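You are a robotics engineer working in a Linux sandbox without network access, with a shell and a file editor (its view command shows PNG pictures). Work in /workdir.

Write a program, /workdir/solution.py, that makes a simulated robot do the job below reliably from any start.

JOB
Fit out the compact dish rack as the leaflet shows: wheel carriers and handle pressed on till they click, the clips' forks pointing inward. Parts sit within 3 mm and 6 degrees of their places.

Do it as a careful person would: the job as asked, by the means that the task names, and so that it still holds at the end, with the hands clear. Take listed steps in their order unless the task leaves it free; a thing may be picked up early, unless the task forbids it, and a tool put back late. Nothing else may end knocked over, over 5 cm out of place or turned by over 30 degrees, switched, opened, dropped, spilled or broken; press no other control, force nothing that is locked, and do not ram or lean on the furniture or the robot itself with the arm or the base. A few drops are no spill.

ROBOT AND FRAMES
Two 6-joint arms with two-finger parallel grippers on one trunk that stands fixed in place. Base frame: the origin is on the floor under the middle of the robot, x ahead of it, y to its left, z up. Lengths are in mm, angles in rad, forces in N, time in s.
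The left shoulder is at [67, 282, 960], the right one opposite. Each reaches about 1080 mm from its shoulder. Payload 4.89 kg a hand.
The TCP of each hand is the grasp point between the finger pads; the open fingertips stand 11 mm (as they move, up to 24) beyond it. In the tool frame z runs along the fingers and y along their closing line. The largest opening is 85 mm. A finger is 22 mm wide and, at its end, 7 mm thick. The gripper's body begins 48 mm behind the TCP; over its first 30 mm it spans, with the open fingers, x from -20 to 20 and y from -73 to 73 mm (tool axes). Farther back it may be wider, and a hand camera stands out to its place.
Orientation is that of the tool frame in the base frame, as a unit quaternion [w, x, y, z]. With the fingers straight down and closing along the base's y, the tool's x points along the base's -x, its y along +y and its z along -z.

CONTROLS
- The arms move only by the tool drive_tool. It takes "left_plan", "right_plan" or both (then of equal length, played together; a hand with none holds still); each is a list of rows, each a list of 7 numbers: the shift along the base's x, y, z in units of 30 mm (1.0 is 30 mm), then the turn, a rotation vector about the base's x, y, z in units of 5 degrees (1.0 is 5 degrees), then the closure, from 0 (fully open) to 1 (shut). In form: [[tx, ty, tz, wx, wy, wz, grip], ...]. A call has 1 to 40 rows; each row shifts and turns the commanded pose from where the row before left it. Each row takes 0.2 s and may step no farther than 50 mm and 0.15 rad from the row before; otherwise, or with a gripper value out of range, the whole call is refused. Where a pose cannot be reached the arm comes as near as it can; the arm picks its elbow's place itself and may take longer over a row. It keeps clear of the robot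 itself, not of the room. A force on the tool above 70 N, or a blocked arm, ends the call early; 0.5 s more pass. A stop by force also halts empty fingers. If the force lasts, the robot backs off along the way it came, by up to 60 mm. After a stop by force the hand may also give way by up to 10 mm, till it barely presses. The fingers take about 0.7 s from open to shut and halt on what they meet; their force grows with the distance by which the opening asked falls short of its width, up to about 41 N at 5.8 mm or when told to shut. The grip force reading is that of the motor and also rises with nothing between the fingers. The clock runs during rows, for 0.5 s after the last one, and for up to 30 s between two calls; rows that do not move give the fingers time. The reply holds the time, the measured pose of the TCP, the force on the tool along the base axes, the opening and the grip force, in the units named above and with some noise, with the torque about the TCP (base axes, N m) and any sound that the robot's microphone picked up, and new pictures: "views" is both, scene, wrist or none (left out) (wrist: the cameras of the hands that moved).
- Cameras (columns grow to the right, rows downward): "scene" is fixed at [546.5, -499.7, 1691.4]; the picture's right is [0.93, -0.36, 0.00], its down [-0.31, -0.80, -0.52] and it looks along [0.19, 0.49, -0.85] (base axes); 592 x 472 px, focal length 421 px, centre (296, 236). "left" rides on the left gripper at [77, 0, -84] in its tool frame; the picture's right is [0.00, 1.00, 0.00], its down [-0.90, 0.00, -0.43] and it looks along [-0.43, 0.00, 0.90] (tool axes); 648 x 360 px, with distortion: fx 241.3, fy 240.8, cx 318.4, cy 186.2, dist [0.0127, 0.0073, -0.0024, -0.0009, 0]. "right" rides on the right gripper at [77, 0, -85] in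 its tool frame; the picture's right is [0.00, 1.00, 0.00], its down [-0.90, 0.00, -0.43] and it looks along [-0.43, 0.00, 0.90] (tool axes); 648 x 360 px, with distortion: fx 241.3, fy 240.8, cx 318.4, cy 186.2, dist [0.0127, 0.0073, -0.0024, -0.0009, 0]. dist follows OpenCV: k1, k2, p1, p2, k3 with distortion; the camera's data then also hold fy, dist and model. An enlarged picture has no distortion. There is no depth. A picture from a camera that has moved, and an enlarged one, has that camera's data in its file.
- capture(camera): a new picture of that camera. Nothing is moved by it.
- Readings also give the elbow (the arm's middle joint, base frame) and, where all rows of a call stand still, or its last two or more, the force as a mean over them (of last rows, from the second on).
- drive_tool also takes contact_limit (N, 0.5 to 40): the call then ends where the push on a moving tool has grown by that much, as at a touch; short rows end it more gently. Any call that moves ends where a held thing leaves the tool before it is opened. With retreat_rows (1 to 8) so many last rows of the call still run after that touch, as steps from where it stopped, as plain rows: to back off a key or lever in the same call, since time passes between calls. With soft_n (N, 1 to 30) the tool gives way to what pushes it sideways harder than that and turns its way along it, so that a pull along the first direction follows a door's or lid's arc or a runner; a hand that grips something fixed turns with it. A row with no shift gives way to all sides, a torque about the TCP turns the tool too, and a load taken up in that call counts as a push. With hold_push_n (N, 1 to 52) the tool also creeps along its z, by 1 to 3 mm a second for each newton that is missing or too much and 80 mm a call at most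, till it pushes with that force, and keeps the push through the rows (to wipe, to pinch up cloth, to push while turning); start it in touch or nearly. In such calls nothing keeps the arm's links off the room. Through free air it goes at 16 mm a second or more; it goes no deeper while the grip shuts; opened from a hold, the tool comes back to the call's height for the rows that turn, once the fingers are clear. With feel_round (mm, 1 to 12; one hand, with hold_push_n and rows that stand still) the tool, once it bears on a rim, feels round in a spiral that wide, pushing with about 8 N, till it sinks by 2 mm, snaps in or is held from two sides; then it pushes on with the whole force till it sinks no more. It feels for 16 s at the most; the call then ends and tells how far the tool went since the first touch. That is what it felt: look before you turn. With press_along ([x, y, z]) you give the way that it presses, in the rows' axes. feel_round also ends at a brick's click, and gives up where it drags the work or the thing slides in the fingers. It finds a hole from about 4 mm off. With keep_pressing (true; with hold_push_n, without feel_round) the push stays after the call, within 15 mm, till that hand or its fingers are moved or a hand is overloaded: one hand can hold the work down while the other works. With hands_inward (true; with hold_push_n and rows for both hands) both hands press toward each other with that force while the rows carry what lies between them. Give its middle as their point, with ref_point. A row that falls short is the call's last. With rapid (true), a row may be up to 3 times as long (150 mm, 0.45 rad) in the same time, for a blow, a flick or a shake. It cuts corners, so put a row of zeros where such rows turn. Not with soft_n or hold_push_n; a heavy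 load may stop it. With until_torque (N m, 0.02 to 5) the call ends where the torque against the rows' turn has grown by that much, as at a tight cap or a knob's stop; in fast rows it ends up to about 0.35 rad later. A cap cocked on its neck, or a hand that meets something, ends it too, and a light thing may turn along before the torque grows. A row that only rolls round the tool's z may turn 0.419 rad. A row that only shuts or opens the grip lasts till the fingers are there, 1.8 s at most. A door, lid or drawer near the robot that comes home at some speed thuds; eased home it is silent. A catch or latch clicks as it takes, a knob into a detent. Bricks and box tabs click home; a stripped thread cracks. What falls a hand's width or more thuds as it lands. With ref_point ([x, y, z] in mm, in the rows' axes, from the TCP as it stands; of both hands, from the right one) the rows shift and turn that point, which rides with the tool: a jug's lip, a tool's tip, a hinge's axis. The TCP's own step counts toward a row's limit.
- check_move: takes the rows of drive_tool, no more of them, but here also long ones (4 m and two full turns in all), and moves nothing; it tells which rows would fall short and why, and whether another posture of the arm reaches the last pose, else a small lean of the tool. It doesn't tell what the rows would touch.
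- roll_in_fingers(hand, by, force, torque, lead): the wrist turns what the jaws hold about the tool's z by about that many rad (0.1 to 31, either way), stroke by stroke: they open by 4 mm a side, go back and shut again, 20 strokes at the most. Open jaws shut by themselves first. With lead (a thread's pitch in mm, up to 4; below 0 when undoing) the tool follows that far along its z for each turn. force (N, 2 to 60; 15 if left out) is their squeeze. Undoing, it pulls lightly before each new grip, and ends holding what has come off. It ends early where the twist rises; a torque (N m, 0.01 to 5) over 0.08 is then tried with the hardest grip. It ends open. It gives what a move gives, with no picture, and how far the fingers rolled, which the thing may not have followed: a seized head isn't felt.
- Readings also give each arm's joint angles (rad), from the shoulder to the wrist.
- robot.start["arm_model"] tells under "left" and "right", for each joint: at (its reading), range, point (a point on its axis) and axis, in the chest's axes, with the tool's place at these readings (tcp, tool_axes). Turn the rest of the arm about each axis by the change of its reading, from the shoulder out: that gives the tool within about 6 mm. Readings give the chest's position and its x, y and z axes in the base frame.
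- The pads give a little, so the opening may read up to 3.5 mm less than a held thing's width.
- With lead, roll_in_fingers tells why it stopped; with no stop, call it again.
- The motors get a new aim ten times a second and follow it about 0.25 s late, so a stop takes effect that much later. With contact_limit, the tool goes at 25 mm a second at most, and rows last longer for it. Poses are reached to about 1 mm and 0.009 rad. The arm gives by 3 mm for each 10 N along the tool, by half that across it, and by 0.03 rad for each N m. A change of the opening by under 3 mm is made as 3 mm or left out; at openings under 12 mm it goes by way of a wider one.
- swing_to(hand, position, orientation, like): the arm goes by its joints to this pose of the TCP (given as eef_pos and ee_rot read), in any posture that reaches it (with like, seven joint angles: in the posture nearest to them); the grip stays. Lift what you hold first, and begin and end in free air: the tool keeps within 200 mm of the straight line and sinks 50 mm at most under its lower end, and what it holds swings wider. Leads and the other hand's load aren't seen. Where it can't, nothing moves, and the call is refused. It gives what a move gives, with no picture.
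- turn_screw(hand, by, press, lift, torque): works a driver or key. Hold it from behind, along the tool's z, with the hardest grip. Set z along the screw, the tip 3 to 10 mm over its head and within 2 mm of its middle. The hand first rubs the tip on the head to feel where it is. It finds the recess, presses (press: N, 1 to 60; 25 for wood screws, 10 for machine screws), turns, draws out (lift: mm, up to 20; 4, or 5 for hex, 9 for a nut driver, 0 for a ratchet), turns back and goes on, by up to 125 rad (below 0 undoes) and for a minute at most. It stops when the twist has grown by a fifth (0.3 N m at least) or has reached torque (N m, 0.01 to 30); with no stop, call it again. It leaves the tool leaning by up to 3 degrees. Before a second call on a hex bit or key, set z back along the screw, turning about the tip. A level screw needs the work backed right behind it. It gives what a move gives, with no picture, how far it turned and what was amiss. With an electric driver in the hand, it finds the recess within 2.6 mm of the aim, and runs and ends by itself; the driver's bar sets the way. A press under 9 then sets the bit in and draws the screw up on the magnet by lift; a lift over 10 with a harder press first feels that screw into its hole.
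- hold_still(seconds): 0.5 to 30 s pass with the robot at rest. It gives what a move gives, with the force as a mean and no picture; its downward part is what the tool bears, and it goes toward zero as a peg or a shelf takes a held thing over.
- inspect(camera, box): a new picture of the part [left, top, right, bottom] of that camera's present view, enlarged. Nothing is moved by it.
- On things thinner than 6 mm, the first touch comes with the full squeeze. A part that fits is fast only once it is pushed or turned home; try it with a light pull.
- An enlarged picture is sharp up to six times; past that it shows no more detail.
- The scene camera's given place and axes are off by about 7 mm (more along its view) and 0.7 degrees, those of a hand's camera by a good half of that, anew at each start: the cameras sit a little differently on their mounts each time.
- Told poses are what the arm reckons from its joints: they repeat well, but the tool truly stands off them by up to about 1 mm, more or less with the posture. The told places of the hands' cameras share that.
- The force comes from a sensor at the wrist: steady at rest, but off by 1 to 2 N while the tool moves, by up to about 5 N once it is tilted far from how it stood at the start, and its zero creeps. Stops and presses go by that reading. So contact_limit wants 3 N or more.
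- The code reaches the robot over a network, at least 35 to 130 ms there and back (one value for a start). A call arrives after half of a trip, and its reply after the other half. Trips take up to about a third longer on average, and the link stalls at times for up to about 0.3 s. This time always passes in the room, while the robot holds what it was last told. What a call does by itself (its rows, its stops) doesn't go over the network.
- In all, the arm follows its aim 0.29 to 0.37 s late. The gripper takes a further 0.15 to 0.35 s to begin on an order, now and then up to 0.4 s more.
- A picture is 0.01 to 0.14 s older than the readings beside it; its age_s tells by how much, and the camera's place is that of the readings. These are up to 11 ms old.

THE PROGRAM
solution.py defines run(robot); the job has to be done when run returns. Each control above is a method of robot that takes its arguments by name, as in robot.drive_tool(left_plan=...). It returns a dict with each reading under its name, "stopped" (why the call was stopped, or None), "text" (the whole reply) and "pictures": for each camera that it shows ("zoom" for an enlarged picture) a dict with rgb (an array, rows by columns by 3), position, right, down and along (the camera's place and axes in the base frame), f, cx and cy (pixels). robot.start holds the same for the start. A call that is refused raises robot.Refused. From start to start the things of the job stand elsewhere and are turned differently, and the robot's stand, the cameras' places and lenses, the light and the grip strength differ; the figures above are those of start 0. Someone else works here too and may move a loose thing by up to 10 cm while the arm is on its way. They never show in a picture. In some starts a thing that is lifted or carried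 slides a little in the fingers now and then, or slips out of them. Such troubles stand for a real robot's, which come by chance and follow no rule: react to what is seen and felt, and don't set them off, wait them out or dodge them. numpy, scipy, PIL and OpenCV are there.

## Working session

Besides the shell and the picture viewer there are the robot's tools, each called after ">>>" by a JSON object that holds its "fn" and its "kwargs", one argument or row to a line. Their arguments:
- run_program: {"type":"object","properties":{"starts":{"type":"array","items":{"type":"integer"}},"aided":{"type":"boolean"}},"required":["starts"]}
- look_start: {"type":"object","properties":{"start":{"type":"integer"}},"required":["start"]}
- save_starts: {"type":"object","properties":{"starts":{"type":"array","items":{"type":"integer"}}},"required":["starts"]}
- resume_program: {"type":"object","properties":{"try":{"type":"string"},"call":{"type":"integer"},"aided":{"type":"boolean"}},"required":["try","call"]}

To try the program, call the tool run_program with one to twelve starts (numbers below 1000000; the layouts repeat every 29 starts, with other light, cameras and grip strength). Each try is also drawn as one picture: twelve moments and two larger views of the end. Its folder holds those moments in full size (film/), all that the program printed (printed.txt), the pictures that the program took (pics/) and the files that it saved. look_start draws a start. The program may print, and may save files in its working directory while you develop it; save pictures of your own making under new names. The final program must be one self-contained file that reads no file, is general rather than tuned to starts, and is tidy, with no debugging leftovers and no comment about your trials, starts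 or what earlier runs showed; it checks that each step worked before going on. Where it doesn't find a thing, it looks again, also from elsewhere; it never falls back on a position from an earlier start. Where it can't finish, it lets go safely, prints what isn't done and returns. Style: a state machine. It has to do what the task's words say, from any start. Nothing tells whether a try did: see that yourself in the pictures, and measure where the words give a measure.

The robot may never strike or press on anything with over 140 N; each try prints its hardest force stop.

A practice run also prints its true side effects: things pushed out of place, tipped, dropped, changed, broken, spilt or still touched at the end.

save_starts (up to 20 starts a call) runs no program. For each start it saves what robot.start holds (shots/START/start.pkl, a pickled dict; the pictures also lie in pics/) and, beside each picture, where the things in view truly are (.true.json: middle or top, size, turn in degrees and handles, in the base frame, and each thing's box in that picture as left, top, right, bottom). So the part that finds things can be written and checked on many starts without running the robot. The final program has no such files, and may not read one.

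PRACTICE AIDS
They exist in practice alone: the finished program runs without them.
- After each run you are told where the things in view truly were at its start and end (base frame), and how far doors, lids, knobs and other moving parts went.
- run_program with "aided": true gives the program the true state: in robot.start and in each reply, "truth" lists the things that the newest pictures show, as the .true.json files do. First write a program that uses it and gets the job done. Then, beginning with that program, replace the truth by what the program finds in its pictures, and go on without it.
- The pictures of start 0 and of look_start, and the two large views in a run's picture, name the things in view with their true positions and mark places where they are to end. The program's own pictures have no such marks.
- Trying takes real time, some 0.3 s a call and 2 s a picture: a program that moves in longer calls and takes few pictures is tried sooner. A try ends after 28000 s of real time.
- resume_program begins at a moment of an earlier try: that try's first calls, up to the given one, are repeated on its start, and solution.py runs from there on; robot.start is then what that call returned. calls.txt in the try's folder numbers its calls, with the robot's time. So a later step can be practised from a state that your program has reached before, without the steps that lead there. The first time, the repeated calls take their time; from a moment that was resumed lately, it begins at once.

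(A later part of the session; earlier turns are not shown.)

```bash
cd /workdir && cat src/h_plan.py src/c_u_kinds.py
```

```text
# ---------------------------------------------------------------- planning

HOVER, GAP, REGRASP_COST = 60.0, 14.0, 3.0

# One pick and place. goal is the part's pose after it; seat is None if that is on the table.
Move = namedtuple("Move", "cost part arm grasp goal seat")


def tilt_of(tools):
    return np.degrees(np.arccos(np.clip(-tools[..., 2, 2], -1, 1)))


def hand_costs(arm, obstacles, tools, points, rise=HOVER):
    """What speaks against having the hand at these poses and rising from them; infinite where it can't."""
    joints, within = arm.joints_for(tools)
    above, also = arm.joints_for(shifted(tools, rise * Z))
    rows, costs = np.flatnonzero(within & also), np.full(len(tools), np.inf)
    strain = ramp(np.minimum(joints[rows, 2], above[rows, 2]), 0.55, 0.15) + ramp(np.abs(joints[rows, 5]), 2.8, 3.0)
    snags = sum(np.abs((tools[rows] - snag)[:, :3] / (0.15, 0.15, 0.15, 8)).max(axis=(1, 2)) < 1 for snag in arm.snags)
    costs[rows] = (tilt_of(tools[rows]) / 40) ** 2 + 2 * strain + 3 * snags + obstacles.cost(arm, joints[rows], points)
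    return costs


class Planner:
    """Finds the next move for one kind of part. A hold is one arm with one grasp."""

    def __init__(self, scene, kind, holds):
        self.scene, self.kind, self.holds = scene, kind, holds

    def costs(self, obstacles, poses, rests, rise=HOVER):
        """For each pose of the part and each hold, the cost of having the hand there."""
        costs = np.full((len(poses), len(self.holds)), np.inf)
        for column, (arm, grasp) in enumerate(self.holds):
            rows = np.flatnonzero(np.take(grasp.fits, rests))
            if len(rows):
                points = hand_points(grasp.width, grasp.opening)
                costs[rows, column] = grasp.cost / 2 + hand_costs(arm, obstacles, poses[rows] @ grasp.tool, points, rise)
        return costs

    def at_part(self, obstacles, part):
        return self.costs(obstacles, part.pose[None], [self.kind.rest_of(part.pose)])[0]

    def at_seats(self, obstacles):
        """The empty seats, the poses that the part may have on them, and their costs."""
        host = self.scene.host_of(self.kind).pose
        seats, poses = zip(*[(seat, host @ self.kind.seats[seat] @ twin)
                             for seat in self.scene.empty_seats(self.kind) for twin in self.kind.twins])
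        lean = np.array([tilt_of(poses[0] @ grasp.tool) for _, grasp in self.holds])
        costs = self.costs(obstacles, np.array(poses), [0] * len(poses), self.kind.engage + GAP)
        return seats, poses, costs + np.where(lean < self.kind.lean, 2 * (lean / self.kind.lean) ** 2, np.inf)

    def on_table(self, obstacles):
        """Poses for setting the part down, at the roomiest place of each patch of table near the rack, and their costs."""
        room = obstacles.room * np.all(np.abs(PLACES - self.scene.rack[:2, 3]) < (220, 480), axis=-1)
        patches = np.arange(CELLS[0])[:, None] // 25 * CELLS[1] + np.arange(CELLS[1]) // 25
        places = [PLACES[cell] for cell in ndimage.maximum_position(room, patches, np.unique(patches[room > 20]))]
        poses, rests, cramped = [], [], []
        for index, rest in self.kind.steady_rests():
            centred = shifted(rest, middle_of(Body(self.kind.solids, rest)) * (-1, -1, 0))
            turned = np.array([frame(turn(Z, yaw), self.scene.table * Z) @ centred for yaw in range(0, 360, 15)])
            for place in places:
                placed = shifted(turned, np.r_[place, 0])
                least = obstacles.room[cells_of(apply_each(placed, self.kind.points))].min(axis=1)
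                poses += list(placed[least > 11])
                rests += [index] * np.sum(least > 11)
                cramped += list(ramp(least[least > 11], 35, 10))
        poses = np.reshape(poses, (-1, 4, 4))
        return poses, self.costs(obstacles, poses, np.array(rests, int)) + 0.5 * np.reshape(cramped, (-1, 1))

    def by_table(self, obstacles):
        """For each hold: what is left to pay if the part is set down and taken anew, and where to set it down."""
        poses, costs = self.on_table(obstacles)
        if not len(poses):
            return np.full(len(self.holds), np.inf), [None] * len(self.holds)
        left = to_seat = self.at_seats(obstacles)[2].min(axis=0)
        for _ in range(4):
            onward = costs + REGRASP_COST + (costs + left).min(axis=1, keepdims=True)
            left = np.minimum(to_seat, onward.min(axis=0))
        return onward.min(axis=0), poses[onward.argmin(axis=0)]

    def best_move(self, parts):
        """The first move of the cheapest way to get one of these parts onto a seat, or None."""
        moves, picks = [], []
        for part in parts:
            obstacles = Obstacles(self.scene, part)
            picks.append(self.at_part(obstacles, part))
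            seats, poses, costs = self.at_seats(obstacles)
            row, column = np.unravel_index((costs + picks[-1]).argmin(), costs.shape)
            moves.append(Move(costs[row, column] + picks[-1][column], part, *self.holds[column], poses[row], seats[row]))
        if min(move.cost for move in moves) > REGRASP_COST + 2.5 and np.isfinite(picks).any():
            left, goals = self.by_table(Obstacles(self.scene, parts[0] if len(parts) == 1 else None))
            for part, pick in zip(parts, picks):
                column = (pick + left).argmin()
                moves.append(Move(pick[column] + left[column], part, *self.holds[column], goals[column], None))
        best = min(moves, key=lambda move: move.cost)
        return best if np.isfinite(best.cost) else None


def next_move(scene, arms, parts):
    """Plans with the usual grasps, and also with the best spare ones if those hardly get at any of the parts."""
    kind = parts[0].kind
    holds = list(itertools.product(arms, kind.grasps))
    picks = [Planner(scene, kind, holds).at_part(Obstacles(scene, part), part).min() for part in parts]
    move = Planner(scene, kind, holds).best_move(parts) if min(picks) < 5 else None
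    if move is None:
        for part in parts:
            spare = list(itertools.product(arms, kind.spare_grasps(kind.rest_of(part.pose))))
            costs = Planner(scene, kind, spare).at_part(Obstacles(scene, part), part)
            holds += [spare[k] for k in costs.argsort()[:8] if np.isfinite(costs[k])]
        move = Planner(scene, kind, holds).best_move(parts)
    return move


def way_out(scene, arms, move):
    """The move that sets a held part down where it is best taken anew, or else back where it was."""
    kind = move.part.kind
    holds = [*itertools.product(arms, kind.grasps), (move.arm, move.grasp)]
    left, goals = Planner(scene, kind, holds).by_table(Obstacles(scene, move.part))
    return move._replace(goal=goals[-1] if np.isfinite(left[-1]) else move.part.pose, seat=None)


def fingertips_on(spot, R):
    """The tool pose, so turned, in which the shut fingertips bear on a spot from above."""
    points = hand_points(0, 0) @ R.T
    return frame(R, spot - points[points[:, 2] < points[:, 2].min() + 0.5].mean(axis=0))


def fingertip_holds(scene, arm, part):
    """The best few poses in which the shut fingertips bear on a low, level face of the part, and their costs."""
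    window, relief = scene.relief(part.body)
    level = (relief > 0) & (relief < 25) & (cv2.erode(relief, disc(2), borderValue=0) > cv2.dilate(relief, disc(6)) - 0.5)
    if not level.any():
        return []
    spots = spread_out(np.dstack([PLACES[window], scene.table + relief])[level], 12)
    points, (x, y, _) = hand_points(0, 0), spots[0] - arm.base
    tools = []
    for side, tilt, roll in itertools.product((-25, 0, 25), range(0, 41, 5), range(0, 360, 15)):
        R = turn(Z, np.degrees(np.arctan2(y, x)) + side) @ turn(Y, -tilt) @ turn(Z, roll) @ DOWN
        bearing = fingertips_on(0, R)
        tools += [shifted(bearing, spot) for spot in spots]
    tools = np.array(tools)
    offset = np.linalg.norm(apply_each(tools, [fingertip(0) * Z])[:, 0] - middle_of(part.body), axis=1)
    costs = hand_costs(arm, Obstacles(scene), shifted(tools, 4 * Z), points) + offset / 25
    return [(tools[k], costs[k]) for k in costs.argsort()[:30] if np.isfinite(costs[k])]


def next_drag(scene, arms, part):
    """A move that slides a part under the shut fingertips to where it is easier to grasp, or None."""
    kind, obstacles = part.kind, Obstacles(scene, part)
    shifts = np.array([[turn(Z, way) @ X * length for length in range(10, 171, 10)] for way in range(0, 360, 15)])
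    points, centre = apply(part.pose, kind.points), middle_of(part.body)
    room = obstacles.room[cells_of(points + shifts[:, :, None])].min(axis=-1)
    free = np.minimum.accumulate(room, axis=1) >= np.clip(obstacles.room[cells_of(points)].min() - 2, 1, 8)
    if not free.any():
        return None
    planner, ends = Planner(scene, kind, list(itertools.product(arms, kind.grasps))), np.full(free.shape, np.inf)
    ends[free] = 0.01 * np.min([np.linalg.norm(centre + shifts[free] - arm.base, axis=1) for arm in arms], axis=0)
    for yaw in (-0.35, 0, 0.35):
        poses = np.array([twist(np.r_[shift, yaw * Z], centre) @ part.pose for shift in shifts[free]])
        ends[free] += planner.costs(obstacles, poses, [kind.rest_of(part.pose)] * len(poses)).min(axis=1).clip(0, 8) / 3
    ends[:, :2] = np.inf
    moves = []
    for arm in arms:
        for tool, cost in fingertip_holds(scene, arm, part):
            along = np.full(free.shape, np.inf)
            along[free] = hand_costs(arm, obstacles, np.array([shifted(tool, s) for s in shifts[free]]), hand_points(0, 0))
            costs = (cost + np.maximum.accumulate(along, axis=1)) / 2 + ends
            best = np.unravel_index(costs.argmin(), costs.shape)
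            grasp = Grasp(inverse(part.pose) @ tool, 0, 0, 0, ())
            moves.append(Move(costs[best], part, arm, grasp, shifted(part.pose, shifts[best]), None))
    return min((move for move in moves if np.isfinite(move.cost)), key=lambda move: move.cost, default=None)


def climb(arm, pose, points, level):
    """Poses that lead up till all the points are above the level, drawing back where the arm is too short."""
    poses, rise = [pose], level - apply(pose, points)[:, 2].min()
    for step in np.diff(np.linspace(0, rise, int(np.ceil(max(rise, 0) / 25)) + 1)):
        poses.append(arm.drawn_back(shifted(poses[-1], step * Z)))
    return poses


def route(arm, obstacles, goal, points):
    """Poses that lead up, across and down to the goal, with a short halt at each corner."""
    for level in obstacles.table + np.array([105, 145, 190, 240, 300, 360]):
        up, down = (climb(arm, pose, points, level) for pose in (arm.pose, goal))
        start, end = arm.joints_for([up[-1], down[-1]])[0]
        across = np.linspace(start, end, int(np.abs((end - start) / (0.04, 0.06, 0.07, 0.1, 0.1, 0.12)).max()) + 2)
        slanting = [pose for leg in (up, down) for pose in leg if np.any(pose[:2, 3] != leg[0][:2, 3])]
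        if obstacles.passable(arm, across, points) and not (
                slanting and np.isinf(obstacles.cost(arm, arm.joints_for(slanting)[0], points)).any()):
            return up[1:] + list(arm.links(across)[0]) + down[::-1]
    raise Mishap("the %s arm finds no free way" % arm.side)


# ---------------------------------------------------------------- kinds of parts and ways to grasp them

HALF_TURN, QUARTER_TURN = frame(turn(Z, 180)), turn(Z, 90)
UPRIGHT, ON_SIDE, UPSIDE_DOWN = np.eye(3), turn(Y, 90), turn(Y, 180)
STEEPEST_GRASP = 62.0

# Two opposite faces: their middle, the axis and width between them, how far the fingertips
# may go past the middle, and how much wider the fingers open on each side. A toll makes a
# site a second choice; side is where the camera should be to see the part well.
Site = namedtuple("Site", "middle axis width depth play toll side", defaults=(0, (0, 0, 0)))
Grasp = namedtuple("Grasp", "tool width opening cost fits")


class Kind:
    """A kind of part.

    seats: its places, in the frame of the rack or of the host that it goes into.
    engage: how far it slides onto its seat; touch: the force that tells that it is held up on the way.
    lean: how far the hand may lean while it puts the part on.
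    """

    def __init__(self, name, solids, rests, sites, spare_sites, seats, engage, touch, lean, host=None, clicks=False, symmetric=True):
        self.name, self.solids, self.sites, self.seats, self.host = name, solids, sites, seats, host
        self.spare_sites, self.engage, self.touch, self.lean, self.clicks = spare_sites, engage, touch, lean, clicks
        self.corners = corners_of(solids)
        self.twins = [np.eye(4), HALF_TURN] if symmetric else [np.eye(4)]
        self.looks = [frame(R, -(self.corners @ R.T)[:, 2].min() * Z) for R in rests]
        self.rests = self.looks + [r @ twin for twin in self.twins[1:] for r in self.looks if abs(r[2, 2]) < 0.9]
        self.points = self.shell(0, 160)

    def shell(self, distance, count):
        """So many points that lie this far outside the part."""
        low, high = self.corners.min(axis=0) - distance, self.corners.max(axis=0) + distance
        axes = [np.linspace(a, b, int((b - a) / 2.5) + 2) for a, b in zip(low, high)]
        grid = np.stack(np.meshgrid(*axes), axis=-1).reshape(-1, 3)
        return spread_out(grid[np.abs(depth_inside(self.solids, grid) + distance) < 1.3], count)

    def rest_of(self, pose):
        return int(np.argmax([rest[2, :3] @ pose[2, :3] for rest in self.rests]))

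    def offset(self, pose, other):
        """The farthest that any point of the part lies apart between two poses."""
        return np.linalg.norm(apply(pose, self.points) - apply(other, self.points), axis=1).max()

    def steady_rests(self):
        """The rest poses, by number, that have a wide enough foot."""
        placed = [apply(rest, self.corners) for rest in self.rests]
        return [(index, self.rests[index]) for index, p in enumerate(placed) if np.ptp(p[p[:, 2] < 0.8, :2], axis=0).min() > 10]

    def settled(self, pose, height):
        """The nearest pose in which the part rests level at this height."""
        rest = self.rests[self.rest_of(pose)]
        R = pose[:3, :3] @ rest[:3, :3].T
        yaw = np.degrees(np.arctan2(R[1, 0] - R[0, 1], R[0, 0] + R[1, 1]))
        return frame(turn(Z, yaw), np.r_[pose[:2, 3], height]) @ rest

    def grasps(self):
        return self.grasps_on(self.sites, 15, range(len(self.rests)), 2.0)

    @functools.lru_cache(maxsize=None)
    def spare_grasps(self, rest):
        """Many more grasps for one rest pose, to get a part out of a tight place."""
        return self.grasps_on(self.sites + self.spare_sites, 5, [rest], 1.0)

    def grasps_on(self, sites, step, rests, clearance):
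        """For every site and direction, the firmest grasp for each set of these rest poses that it suits."""
        best = {}
        for (number, site), angle in itertools.product(enumerate(sites), range(0, 360, step)):
            along = turn(site.axis, angle) @ np.cross(site.axis, Y if site.axis[0] else X)
            R = np.column_stack([np.cross(site.axis, along), site.axis, along])
            possible = tuple(bool(index in rests and abs(rest[2, :3] @ site.axis) < 0.05
                                  and -rest[2, :3] @ along > np.cos(np.radians(STEEPEST_GRASP)))
                             for index, rest in enumerate(self.rests))
            for sunk, aside in itertools.product(np.arange(site.depth, -3, -1.5), (0, -2, 2, -5, 5)) if any(possible) else ():
                tool = frame(R, site.middle + (sunk - fingertip(site.width)) * along + aside * R[:, 0])
                grasp = self.grasp_at(site, tool, possible, clearance)
                if grasp:
                    key = number, angle, grasp.fits
                    best[key] = min(best.get(key, grasp), grasp, key=lambda g: g.cost)
                    if grasp.fits == possible:
                        break
        return [grasp._replace(tool=tool, cost=grasp.cost + sites[number].toll + 4 * (tool[:3, 0] @ sites[number].side < 0))
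                for (number, _, _), grasp in best.items() for tool in (grasp.tool, grasp.tool @ HALF_TURN)]

    def grasp_at(self, site, tool, possible, clearance):
        """The grasp with this tool pose, if it is firm and can come down onto the part in some rest pose."""
        opening = site.width + 2 * site.play
        hand = apply(tool, hand_points(site.width, opening))
        possible = [ok and apply(rest, hand)[:, 2].min() > clearance for ok, rest in zip(possible, self.rests)]
        pad = np.mgrid[-10:11:2.0, site.width / 2 - 0.9:site.width / 2:1, -36:0:2.0].reshape(3, -1).T + (fingertip(site.width) + 1) * Z
        area = any(possible) and 4 * min((depth_inside(self.solids, apply(tool, pad * (1, s, 1))) > 0).sum() for s in BOTH)
        near = hand[np.all(np.abs(hand - site.middle) < 105, axis=1)]
        fits = tuple(bool(ok and area >= 20 and np.isinf(
            first_hit(Body(self.solids, np.eye(4)), near - 1.2 * rest[2, :3], rest[2, :3])[0]).all())
            for ok, rest in zip(possible, self.rests))
        return Grasp(tool, site.width, opening, 150 / area, fits) if any(fits) else None


CARRIER = Kind("wheel carrier", carrier_shape(), [UPRIGHT, ON_SIDE, UPSIDE_DOWN],
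               [Site((0, 0, 39), Y, 36, 7.5, 5), Site((0, 0, 34), X, 19.8, 6, 5), Site((0, 0, 31), Z, 30, 7.5, 5)],
               [Site((0, 34.7 * s, 16), turn(X, a) @ Z, 32, 7.5, 4) for s in BOTH for a in range(-45, 46, 15)]
               + [Site((0, 32 * s, 19), X, 19.6, 7.5, 4) for s in BOTH],
               [frame(QUARTER_TURN, (64 * s, 180 * t, 15.7)) for t in BOTH for s in BOTH], 16, 14, 16, clicks=True)
TINE_ROW = Kind("tine row", tine_shape(), [UPRIGHT, turn(Y, 96.8)],
                [Site((0, 0, 50), X, 12, 10.5, 5), Site((0, 0, 58), Y, 32, 4, 2.4, toll=3)],
                [Site((0, 0, 34), Z, 60, 4.5, 5)] + [Site((0, 85 * s, 7), X, 24, 6, 5) for s in BOTH],
                [frame(QUARTER_TURN, (0, y, 27.8)) for y in PEG_ROWS], 12, 5, 31)
BASKET = Kind("basket", basket_shape(), [UPRIGHT, ON_SIDE],
              [Site((27.5 * s, 23 * t, 62), X, 3, 12, 6, side=t * Y) for s in BOTH for t in BOTH]
              + [Site((0, 93.5 * t, 62), Y, 3, 12, 5, toll=4) for t in BOTH],
              [Site((27.5 * s, 70 * t, 62), X, 3, 12, 5) for s in BOTH for t in BOTH] + [Site((0, 0, 37.5), Z, 75, 0, 4)],
              [frame(QUARTER_TURN, (0, -109.4, 27.8))], 12.2, 6, 31)
DIVIDER = Kind("divider", divider_shape(), [UPRIGHT, turn(Y, 88.8)],
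               [Site((0, 0, 83), X, 6, 7.5, 6), Site((0, 0, 83), Y, 32, 7.5, 5)], [],
               [frame(QUARTER_TURN, (0, y, 4.5)) for y in GROOVES], 71, 5, 46, host=BASKET)
CLIP = Kind("clip", clip_shape(), [UPRIGHT, ON_SIDE, turn(Y, -90), UPSIDE_DOWN, turn(X, 90)],
            [Site((0, 0, 10), X, 20, 7.5, 5), Site((0, 0, 11), Y, 20, 4.5, 5)],
            [Site((0, y, 3), X, 20, 3, 5) for y in (22, 36)] + [Site((0, 0, 9), Z, 18, 7.5, 5)],
            [frame(QUARTER_TURN, (118, y, 103.7)) for y in POSTS], 16, 8, 31, symmetric=False)
HANDLE = Kind("handle", handle_shape(), [UPRIGHT, ON_SIDE, UPSIDE_DOWN, turn(X, 90)],
              [Site((0, 0, 15), X, 18, 9, 5), Site((0, 0, 14), Z, 28, 7.5, 5)],
              [Site((0, 38 * s, 14), axis, width, 7.5, 4) for s in BOTH for axis, width in ((X, 18), (Z, 28))],
              [frame(None, (-118, 0, 101.7))], 16, 12, 31, clicks=True)
LEAFLET_ORDER = (CARRIER, TINE_ROW, BASKET, DIVIDER, CLIP, HANDLE)
```

```bash
cd /workdir && cat src/d_view.py
```

```text
# ---------------------------------------------------------------- fitting outlines to pictures

# Rough warmth and lightness of each surface: they tell which way an edge runs.
TINTS = {"table": (0.65, 0.0), "wood": (0.42, 0.7), "white": (0.08, 1.05), "wire": (0.02, 0.55),
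         "steel": (0.05, 0.4), "grey": (0.0, 0.25), "dark": (0.0, -0.55), "black": (0.05, -1.6),
         "blue": (-1.2, -0.4), "pale": (0.1, 0.85), "hole": (0.2, 0.0), "slot": (-1.2, -1.6)}


def warmth_of(rgb):
    return (rgb[..., 0] - rgb[..., 2]) / rgb.mean(axis=-1)


def light_of(rgb):
    return np.log(rgb.mean(axis=-1))


class View:
    """A picture without distortion, and the pose of the camera that took it."""

    def __init__(self, picture, told_mount, mount, width):
        axes = np.array([picture["right"], picture["down"], picture["along"]], float).T
        self.tool = frame(Rotation.from_matrix(axes).as_matrix(), picture["position"]) @ inverse(told_mount)
        self.mount, self.finger_solids = mount, finger_shape(width)
        self.focal = float(picture["f"])
        self.centre = np.array([picture["cx"], picture["cy"]], float) - 0.5
        self.rgb = cv2.GaussianBlur(np.array(picture["rgb"][..., :3], np.float32), (0, 0), 0.7) + 5.0
        self.size = np.array(self.rgb.shape[1::-1])

    @property
    def pose(self):
        return self.tool @ self.mount

    @property
    def fingers(self):
        return Body(self.finger_solids, self.tool)

    @property
    def eye(self):
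        return self.pose[:3, 3]

    def masks(self):
        """How much each pixel looks like each kind of surface, from 0 to 255, judged against the table's colour."""
        red, green, blue = np.moveaxis(np.log(self.rgb), -1, 0)
        warm, leafy, light = red - blue, green - (red + blue) / 2, (red + green + blue) / 3
        brown = warm > max(0.5, np.quantile(warm, 0.97) - 0.22)
        warm = warm - (np.median(warm[brown]) if brown.mean() > 0.02 else 0.75)
        light = light - np.median(light[brown] if brown.mean() > 0.02 else light)
        plain = ramp(warm, -0.3, -0.45) * ramp(warm, -1.15, -0.95)
        bluish = ramp(warm, -0.9, -1.15) * ramp(leafy, 0.15, 0.05)
        table = ramp(warm - 0.3 * np.maximum(light - 0.3, 0), -0.36, -0.22)
        masks = {"table": table, "timber": ramp(warm, -0.5, -0.38), "blue": bluish, "steel": 1 - bluish, "wire": plain,
                 "wood": ramp(warm, -0.52, -0.42) * ramp(warm, -0.08, -0.18) * ramp(light, 0.0, 0.3),
                 "white": plain * ramp(light, 0.35, 0.7), "grey": plain * ramp(light, 1.05, 0.75),
                 "dark": plain * ramp(light, 0.7, 0.3), "pale": ramp(warm, -0.2, -0.35) * ramp(light, -0.2, 0.1), "hole": ramp(light, 1.0, 0.5), "slot": ramp(light, -0.6, -1.1),
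                 "seen": np.ones_like(table)}
        clear = ~self.silhouette([self.fingers], 4.0)
        return {name: (255 * mask * clear).astype(np.uint8) for name, mask in masks.items()}

    def project(self, points):
        q = (np.asarray(points, float) - self.eye) @ self.pose[:3, :3]
        depth = np.maximum(q[..., 2], 1.0)
        return self.focal * q[..., :2] / depth[..., None] + self.centre, depth

    def rays(self, pixels):
        return unit(np.column_stack([(pixels - self.centre) / self.focal, np.ones(len(pixels))]) @ self.pose[:3, :3].T)

    def holds(self, pixels, border=0):
        return np.all((pixels >= border) & (pixels <= self.size - 1 - border), axis=-1)

    def colours(self, pixels):
        return cv2.remap(self.rgb, pixels.astype(np.float32), None, cv2.INTER_LINEAR, borderMode=cv2.BORDER_REPLICATE)

    def silhouette(self, bodies, grow=0.0):
        """Mask of the pixels that the bodies, grown by so many mm, cover."""
        mask = np.zeros(self.size[::-1], np.uint8)
        for body in bodies:
            for solid in body.solids:
                pixels, depth = self.project(apply(body.pose, solid.corners))
                if depth.min() > 5:
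                    hull = cv2.convexHull(np.clip(pixels, -9000, 9000).round().astype(np.int32))
                    cv2.fillConvexPoly(mask, hull, 1)
                    width = int(2 * (solid.radius + grow) * self.focal / depth.mean())
                    cv2.polylines(mask, [hull], True, 1, min(max(width, 1), 200))
        return mask > 0


def outline(view, body, scenery):
    """Visible points on the outlines of a body's solids: place, outward normal, expected contrast."""
    found = [np.zeros((0, 7))]
    for index, solid in enumerate(body.solids):
        corners = apply(body.pose, solid.corners)
        pixels, depth = view.project(corners)
        if not solid.traced or depth.min() < 15:
            continue
        hull = cv2.convexHull(pixels.astype(np.float32), returnPoints=False).ravel()
        ends = np.roll(hull, -1)
        spacing = np.clip(2.5 * view.focal / depth.mean(), 4.0, 8.0)
        marks = np.r_[0, np.cumsum(np.linalg.norm(pixels[ends] - pixels[hull], axis=1))]
        stations = np.arange(spacing / 2, marks[-1], max(spacing, marks[-1] / 600))
        if len(corners) == 8:
            short = (np.diff(marks) > 3) & (np.diff(marks) < 3 * spacing)
            stations = np.r_[stations, (marks[:-1] + np.outer((0.35, 0.5, 0.65), np.diff(marks)))[:, short].ravel()]
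        edge = np.searchsorted(marks, stations) - 1
        along = corners[ends[edge]] - corners[hull[edge]]
        points = corners[hull[edge]] + along * ((stations - marks[edge]) / np.diff(marks)[edge])[:, None]
        normals = unit(np.cross(along, points - view.eye))
        found.append(np.column_stack([points + solid.radius * normals, normals, np.full(len(edge), index)]))
    found = np.concatenate(found)
    found = found[view.holds(view.project(found[:, :3])[0], 4)]
    points, normals, owner = found[:, :3], found[:, 3:6], found[:, 6].astype(int)
    distance = np.linalg.norm(points - view.eye, axis=1)
    step = np.maximum(0.7, 1.2 * distance / view.focal)[:, None]
    inner, inner_owner = first_hit(body, view.eye, unit(points - 0.3 * normals - view.eye))
    seen = (inner_owner == owner) | (inner > distance - 0.5)
    behind, backdrop = np.full(len(points), np.inf), np.tile(TINTS["table"], (len(points), 1))
    outer_rays = unit(points + step * normals - view.eye)
    for other in [body, *scenery]:
        hit, which = first_hit(other, view.eye, outer_rays)
        nearer = hit < behind
        behind[nearer] = hit[nearer]
        backdrop[nearer] = np.array([TINTS[s.tint] for s in other.solids])[which[nearer]]
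    contrast = backdrop - np.array([TINTS[s.tint] for s in body.solids])[owner]
    contrast *= np.abs(contrast) > (0.2, 0.6)
    seen &= contrast.any(axis=1) & (behind > distance - 2.5)
    return points[seen], normals[seen], contrast[seen]


def edge_strengths(view, points, normals, contrast, span):
    """Edges of the expected sense across each outline point, pixel by pixel up to span either way."""
    pixels = view.project(points)[0]
    across = unit(view.project(points + 0.1 * normals)[0] - pixels)
    line = pixels[:, None] + np.arange(-span - 2, span + 3)[:, None] * across[:, None]
    sideways = (across[:, ::-1] * (1, -1))[:, None]
    rgb = np.mean([view.colours(line + offset * sideways) for offset in (-1.5, 0, 1.5)], axis=0)
    warmth, light = warmth_of(rgb), light_of(rgb)
    warmer = (warmth[:, 4:] - warmth[:, :-4]) * np.sign(contrast[:, :1]) / np.sqrt(np.abs(contrast[:, :1]) + 1e-6)
    lighter = (light[:, 4:] - light[:, :-4]) * np.sign(contrast[:, 1:])
    agrees = np.maximum(ramp(warmer, 0.02, 0.2), ramp(lighter, 0.05, 0.45))
    slope = np.linalg.norm(rgb[:, 3:-1] - rgb[:, 1:-3], axis=2)
    peak = np.zeros(slope.shape, bool)
    peak[:, 1:-1] = (slope[:, 1:-1] >= slope[:, 2:]) & (slope[:, 1:-1] > slope[:, :-2])
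    before, after = np.roll(slope, 1, axis=1), np.roll(slope, -1, axis=1)
    places = np.arange(-span, span + 1) + np.clip((before - after) / np.minimum(2 * (before - 2 * slope + after), -1e-6), -0.5, 0.5)
    sharpness = slope / rgb[:, 2:-2].mean(axis=2)
    return across, places, peak * agrees * ramp(sharpness, 0.03, 0.12) * (0.6 + 0.4 * slope / slope.max(axis=1, keepdims=True).clip(1e-6))


def best_guesses(strengths, slopes, count):
    """Searches widely for a few unlike sets of values whose shifts of the outline meet the most edges."""
    random = np.random.default_rng(0)
    sample = random.permutation(len(slopes))[:700]
    strengths, slopes = strengths[sample], slopes[sample]
    span, size = strengths.shape[1] // 2, slopes.shape[1]
    guesses = np.zeros((1, size))
    for scatter, kept in ((1.4, 30), (0.4, 30), (0.13, count)):
        blur = max(1.0, 0.22 * scatter * np.linalg.norm(slopes, axis=1).mean())
        bell = np.exp(-0.5 * ((np.arange(2 * span + 1)[:, None] - np.arange(2 * span + 1)) / blur) ** 2)
        near = np.minimum(strengths @ bell, 1.0)
        guesses = np.concatenate([guesses, guesses[np.arange(1500) % len(guesses)] + scatter * random.normal(size=(1500, size))])
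        shifts = guesses @ slopes.T
        at = np.clip(np.rint(shifts).astype(int) + span, 0, 2 * span)
        merit = near[np.arange(len(slopes)), at].mean(axis=1) - 0.003 * (guesses ** 2).sum(axis=1)
        left, best = np.argsort(-merit)[:300], []
        while len(left) and len(best) < kept:
            best.append(left[0])
            left = left[np.abs(shifts[left] - shifts[left[0]]).max(axis=1) > 3.0 * (count > 1)]
        guesses = guesses[best]
    return guesses


Term = namedtuple("Term", "view solids pose_of scenery")
Edges = namedtuple("Edges", "places strengths slopes noise")


class Fit(namedtuple("Fit", "values support count")):
    """Support is the share of the count of outline points that have an edge on them."""

    def lead_over(self, other):
        """By how much more outline is borne out than in the other fit, as a share."""
        return ((self.support - 0.5) * self.count - (other.support - 0.5) * other.count) / max(other.count, 1)


def edges_near(terms, values, spread, reach):
    """The edges within so many mm of the outline points, and how those points move with the values."""
    traces = []
    for view, solids, pose_of, scenery in terms:
        points, normals, contrast = outline(view, Body(solids, pose_of(values)), scenery)
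        if len(points):
            traces.append((view, pose_of, points, normals, contrast, view.focal / view.project(points)[1]))
    if not traces:
        return None
    scale = np.concatenate([trace[-1] for trace in traces])
    span = int(np.clip(reach * np.quantile(scale, 0.8) + 3, 4, 110))
    rows = []
    for view, pose_of, points, normals, contrast, _ in traces:
        across, places, strengths = edge_strengths(view, points, normals, contrast, span)
        local = apply(inverse(pose_of(values)), points)
        moved = np.array([view.project(apply(pose_of(values + nudge), local))[0] for nudge in [0, *np.diag(1e-3 * spread)]])
        rows.append((places, strengths, 1e3 * ((moved[1:] - moved[0]) * across).sum(axis=2).T))
    return Edges(*map(np.concatenate, zip(*rows)), 0.7 + 0.25 * scale)


def pulled(edges, values, spread, step, slacks):
    """The fit after the outline has been drawn onto the nearest edges, beginning with this step."""
    if edges is None:
        return Fit(values, 0.0, 0)
    places, strengths, slopes, noise = edges
    index = np.arange(len(noise))
    for slack in slacks:
        merit = strengths / (1 + ((places - (slopes @ step)[:, None]) / (slack * noise)[:, None]) ** 2) ** 2
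        best = merit.argmax(axis=1)
        weight = merit[index, best] / noise ** 2 / 4
        normal = slopes.T @ (slopes * weight[:, None]) + np.eye(len(spread))
        step = np.linalg.solve(normal, slopes.T @ (weight * places[index, best]) - values / spread)
    on_edge = np.abs(places[index, best] - slopes @ step) < 1.3 * noise
    return Fit(values + step * spread, float(np.mean(on_edge * ramp(strengths[index, best], 0.05, 0.3))), len(noise))


def fit_outlines(terms, spread, search=0.0, rivals=1):
    """Finds the values that best lay each term's solids, at pose_of(values), on its picture's edges.

    The values are expected within spread of zero; the outline may start up to search mm off.
    So many rival guesses are followed up.
    """
    spread = np.asarray(spread, float)
    zero, loose, tight = 0 * spread, (2.5, 1.7, 1.2, 1.0), (1.2, 1.0, 1.0)
    edges = edges_near(terms, zero, spread, search) if search else None
    fits = []
    for guess in [zero] if edges is None else best_guesses(edges.strengths, edges.slopes, rivals):
        fit = pulled(edges, zero, spread, guess, loose if rivals == 1 else tight)
        for reach, slacks in ((3.0, loose if rivals == 1 else tight), (1.5, tight)):
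            fit = pulled(edges_near(terms, fit.values, spread, reach), fit.values, spread, zero, slacks)
        fits.append(fit)
    return max(fits, key=lambda fit: fit.lead_over(fits[0]) - 0.003 * np.sum((fit.values / spread) ** 2))


def fit_pose(views, body, scenery, spread, search=0.0, rivals=1, axes=np.eye(3), centre=None):
    """Refines a body's pose; spread holds its likely shifts and turns along the given axes."""
    centre = middle_of(body) if centre is None else centre
    views = [v for v in views if len(views) == 1 or v.holds(v.project(centre)[0], -v.size[1] / 2)]

    def pose_of(values):
        return twist(np.r_[axes @ values[:3], axes @ values[3:]], centre) @ body.pose

    fit = fit_outlines([Term(v, body.solids, pose_of, [v.fingers, *scenery]) for v in views], spread, search, rivals)
    return pose_of(fit.values), fit


def fit_far_off(views, body, scenery, spread, **options):
    """Like fit_pose, for a body that may be far from where it is thought to be."""
    pose, _ = fit_pose(views, body, scenery, spread, 22, 5, **options)
    return fit_pose(views, Body(body.solids, pose), scenery, np.divide(spread, 3), 6, 3, **options)


def mark_evidence(views, body, marks, scenery):
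    """How much the views speak for these dark lines on a body; negative where its surface is plain there."""
    evidence = 0.0
    for view, (middle, along, across) in itertools.product(views, marks):
        grid = apply(body.pose, middle + np.linspace(-1, 1, 5)[:, None, None] * along + np.linspace(-1, 1, 11)[:, None] * across)
        pixels, ways = view.project(grid)[0], (grid - view.eye).reshape(-1, 3)
        hits = np.min([first_hit(other, view.eye, unit(ways))[0] for other in (body, view.fingers, *scenery)], axis=0)
        area = cv2.contourArea(pixels[[0, 0, -1, -1], [0, -1, -1, 0]].astype(np.float32))
        width = area / max(np.linalg.norm(pixels[0, 5] - pixels[-1, 5]), 1.0)
        if view.holds(pixels).all() and width > 5 and np.all(hits > np.linalg.norm(ways, axis=1) - 1):
            light = light_of(view.colours(pixels)).mean(axis=0)
            evidence += np.clip(min(light[:3].max(), light[-3:].max()) - light[2:-2].min(), 0, 0.4) - 0.12
    return evidence


def likeness(views, body, scenery):
    """The share of a body's visible pixels that have its tints."""
    hits = total = 0.0
    for view in views:
        rows, columns = np.nonzero(view.silhouette([body]) & (view.masks["seen"] > 0))
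        stride = len(rows) // 400 + 1
        rows, columns = rows[::stride], columns[::stride]
        rays = view.rays(np.column_stack([columns, rows]))
        distance, which = first_hit(body, view.eye, rays)
        for other in scenery:
            which[first_hit(other, view.eye, rays)[0] < distance] = -1
        for index, solid in enumerate(body.solids):
            hits += view.masks[solid.tint][rows[which == index], columns[which == index]].sum() / 255
        total += (which >= 0).sum()
    return hits / max(total, 1)


def calibrate(views, finger_view, rack=None):
    """Corrects the camera's mount in views from one hand, by its fingers and by the rack; returns the rack's pose."""
    def rack_at(values):
        return twist(values[6:], rack[:3, 3]) @ rack

    def term(view, solids, pose_of, scenery):
        return Term(view, solids, lambda values: view.pose @ inverse(view.pose @ twist(values[:6])) @ pose_of(values), scenery)

    terms = [term(finger_view, finger_view.finger_solids, lambda values: finger_view.tool, [])]
    if rack is None:
        fit = fit_outlines(terms, [4, 4, 8, 0.001, 0.001, 0.007], 18)
    else:
        fit = fit_outlines(3 * terms + [term(view, RACK, rack_at, [view.fingers]) for view in views],
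                           [2, 2, 3, 0.008, 0.008, 0.006, 3, 3, 2, 0.002, 0.002, 0.01])
    for view in (finger_view, *views):
        view.mount = view.mount @ twist(fit.values[:6])
    return None if rack is None else rack_at(fit.values), fit
```

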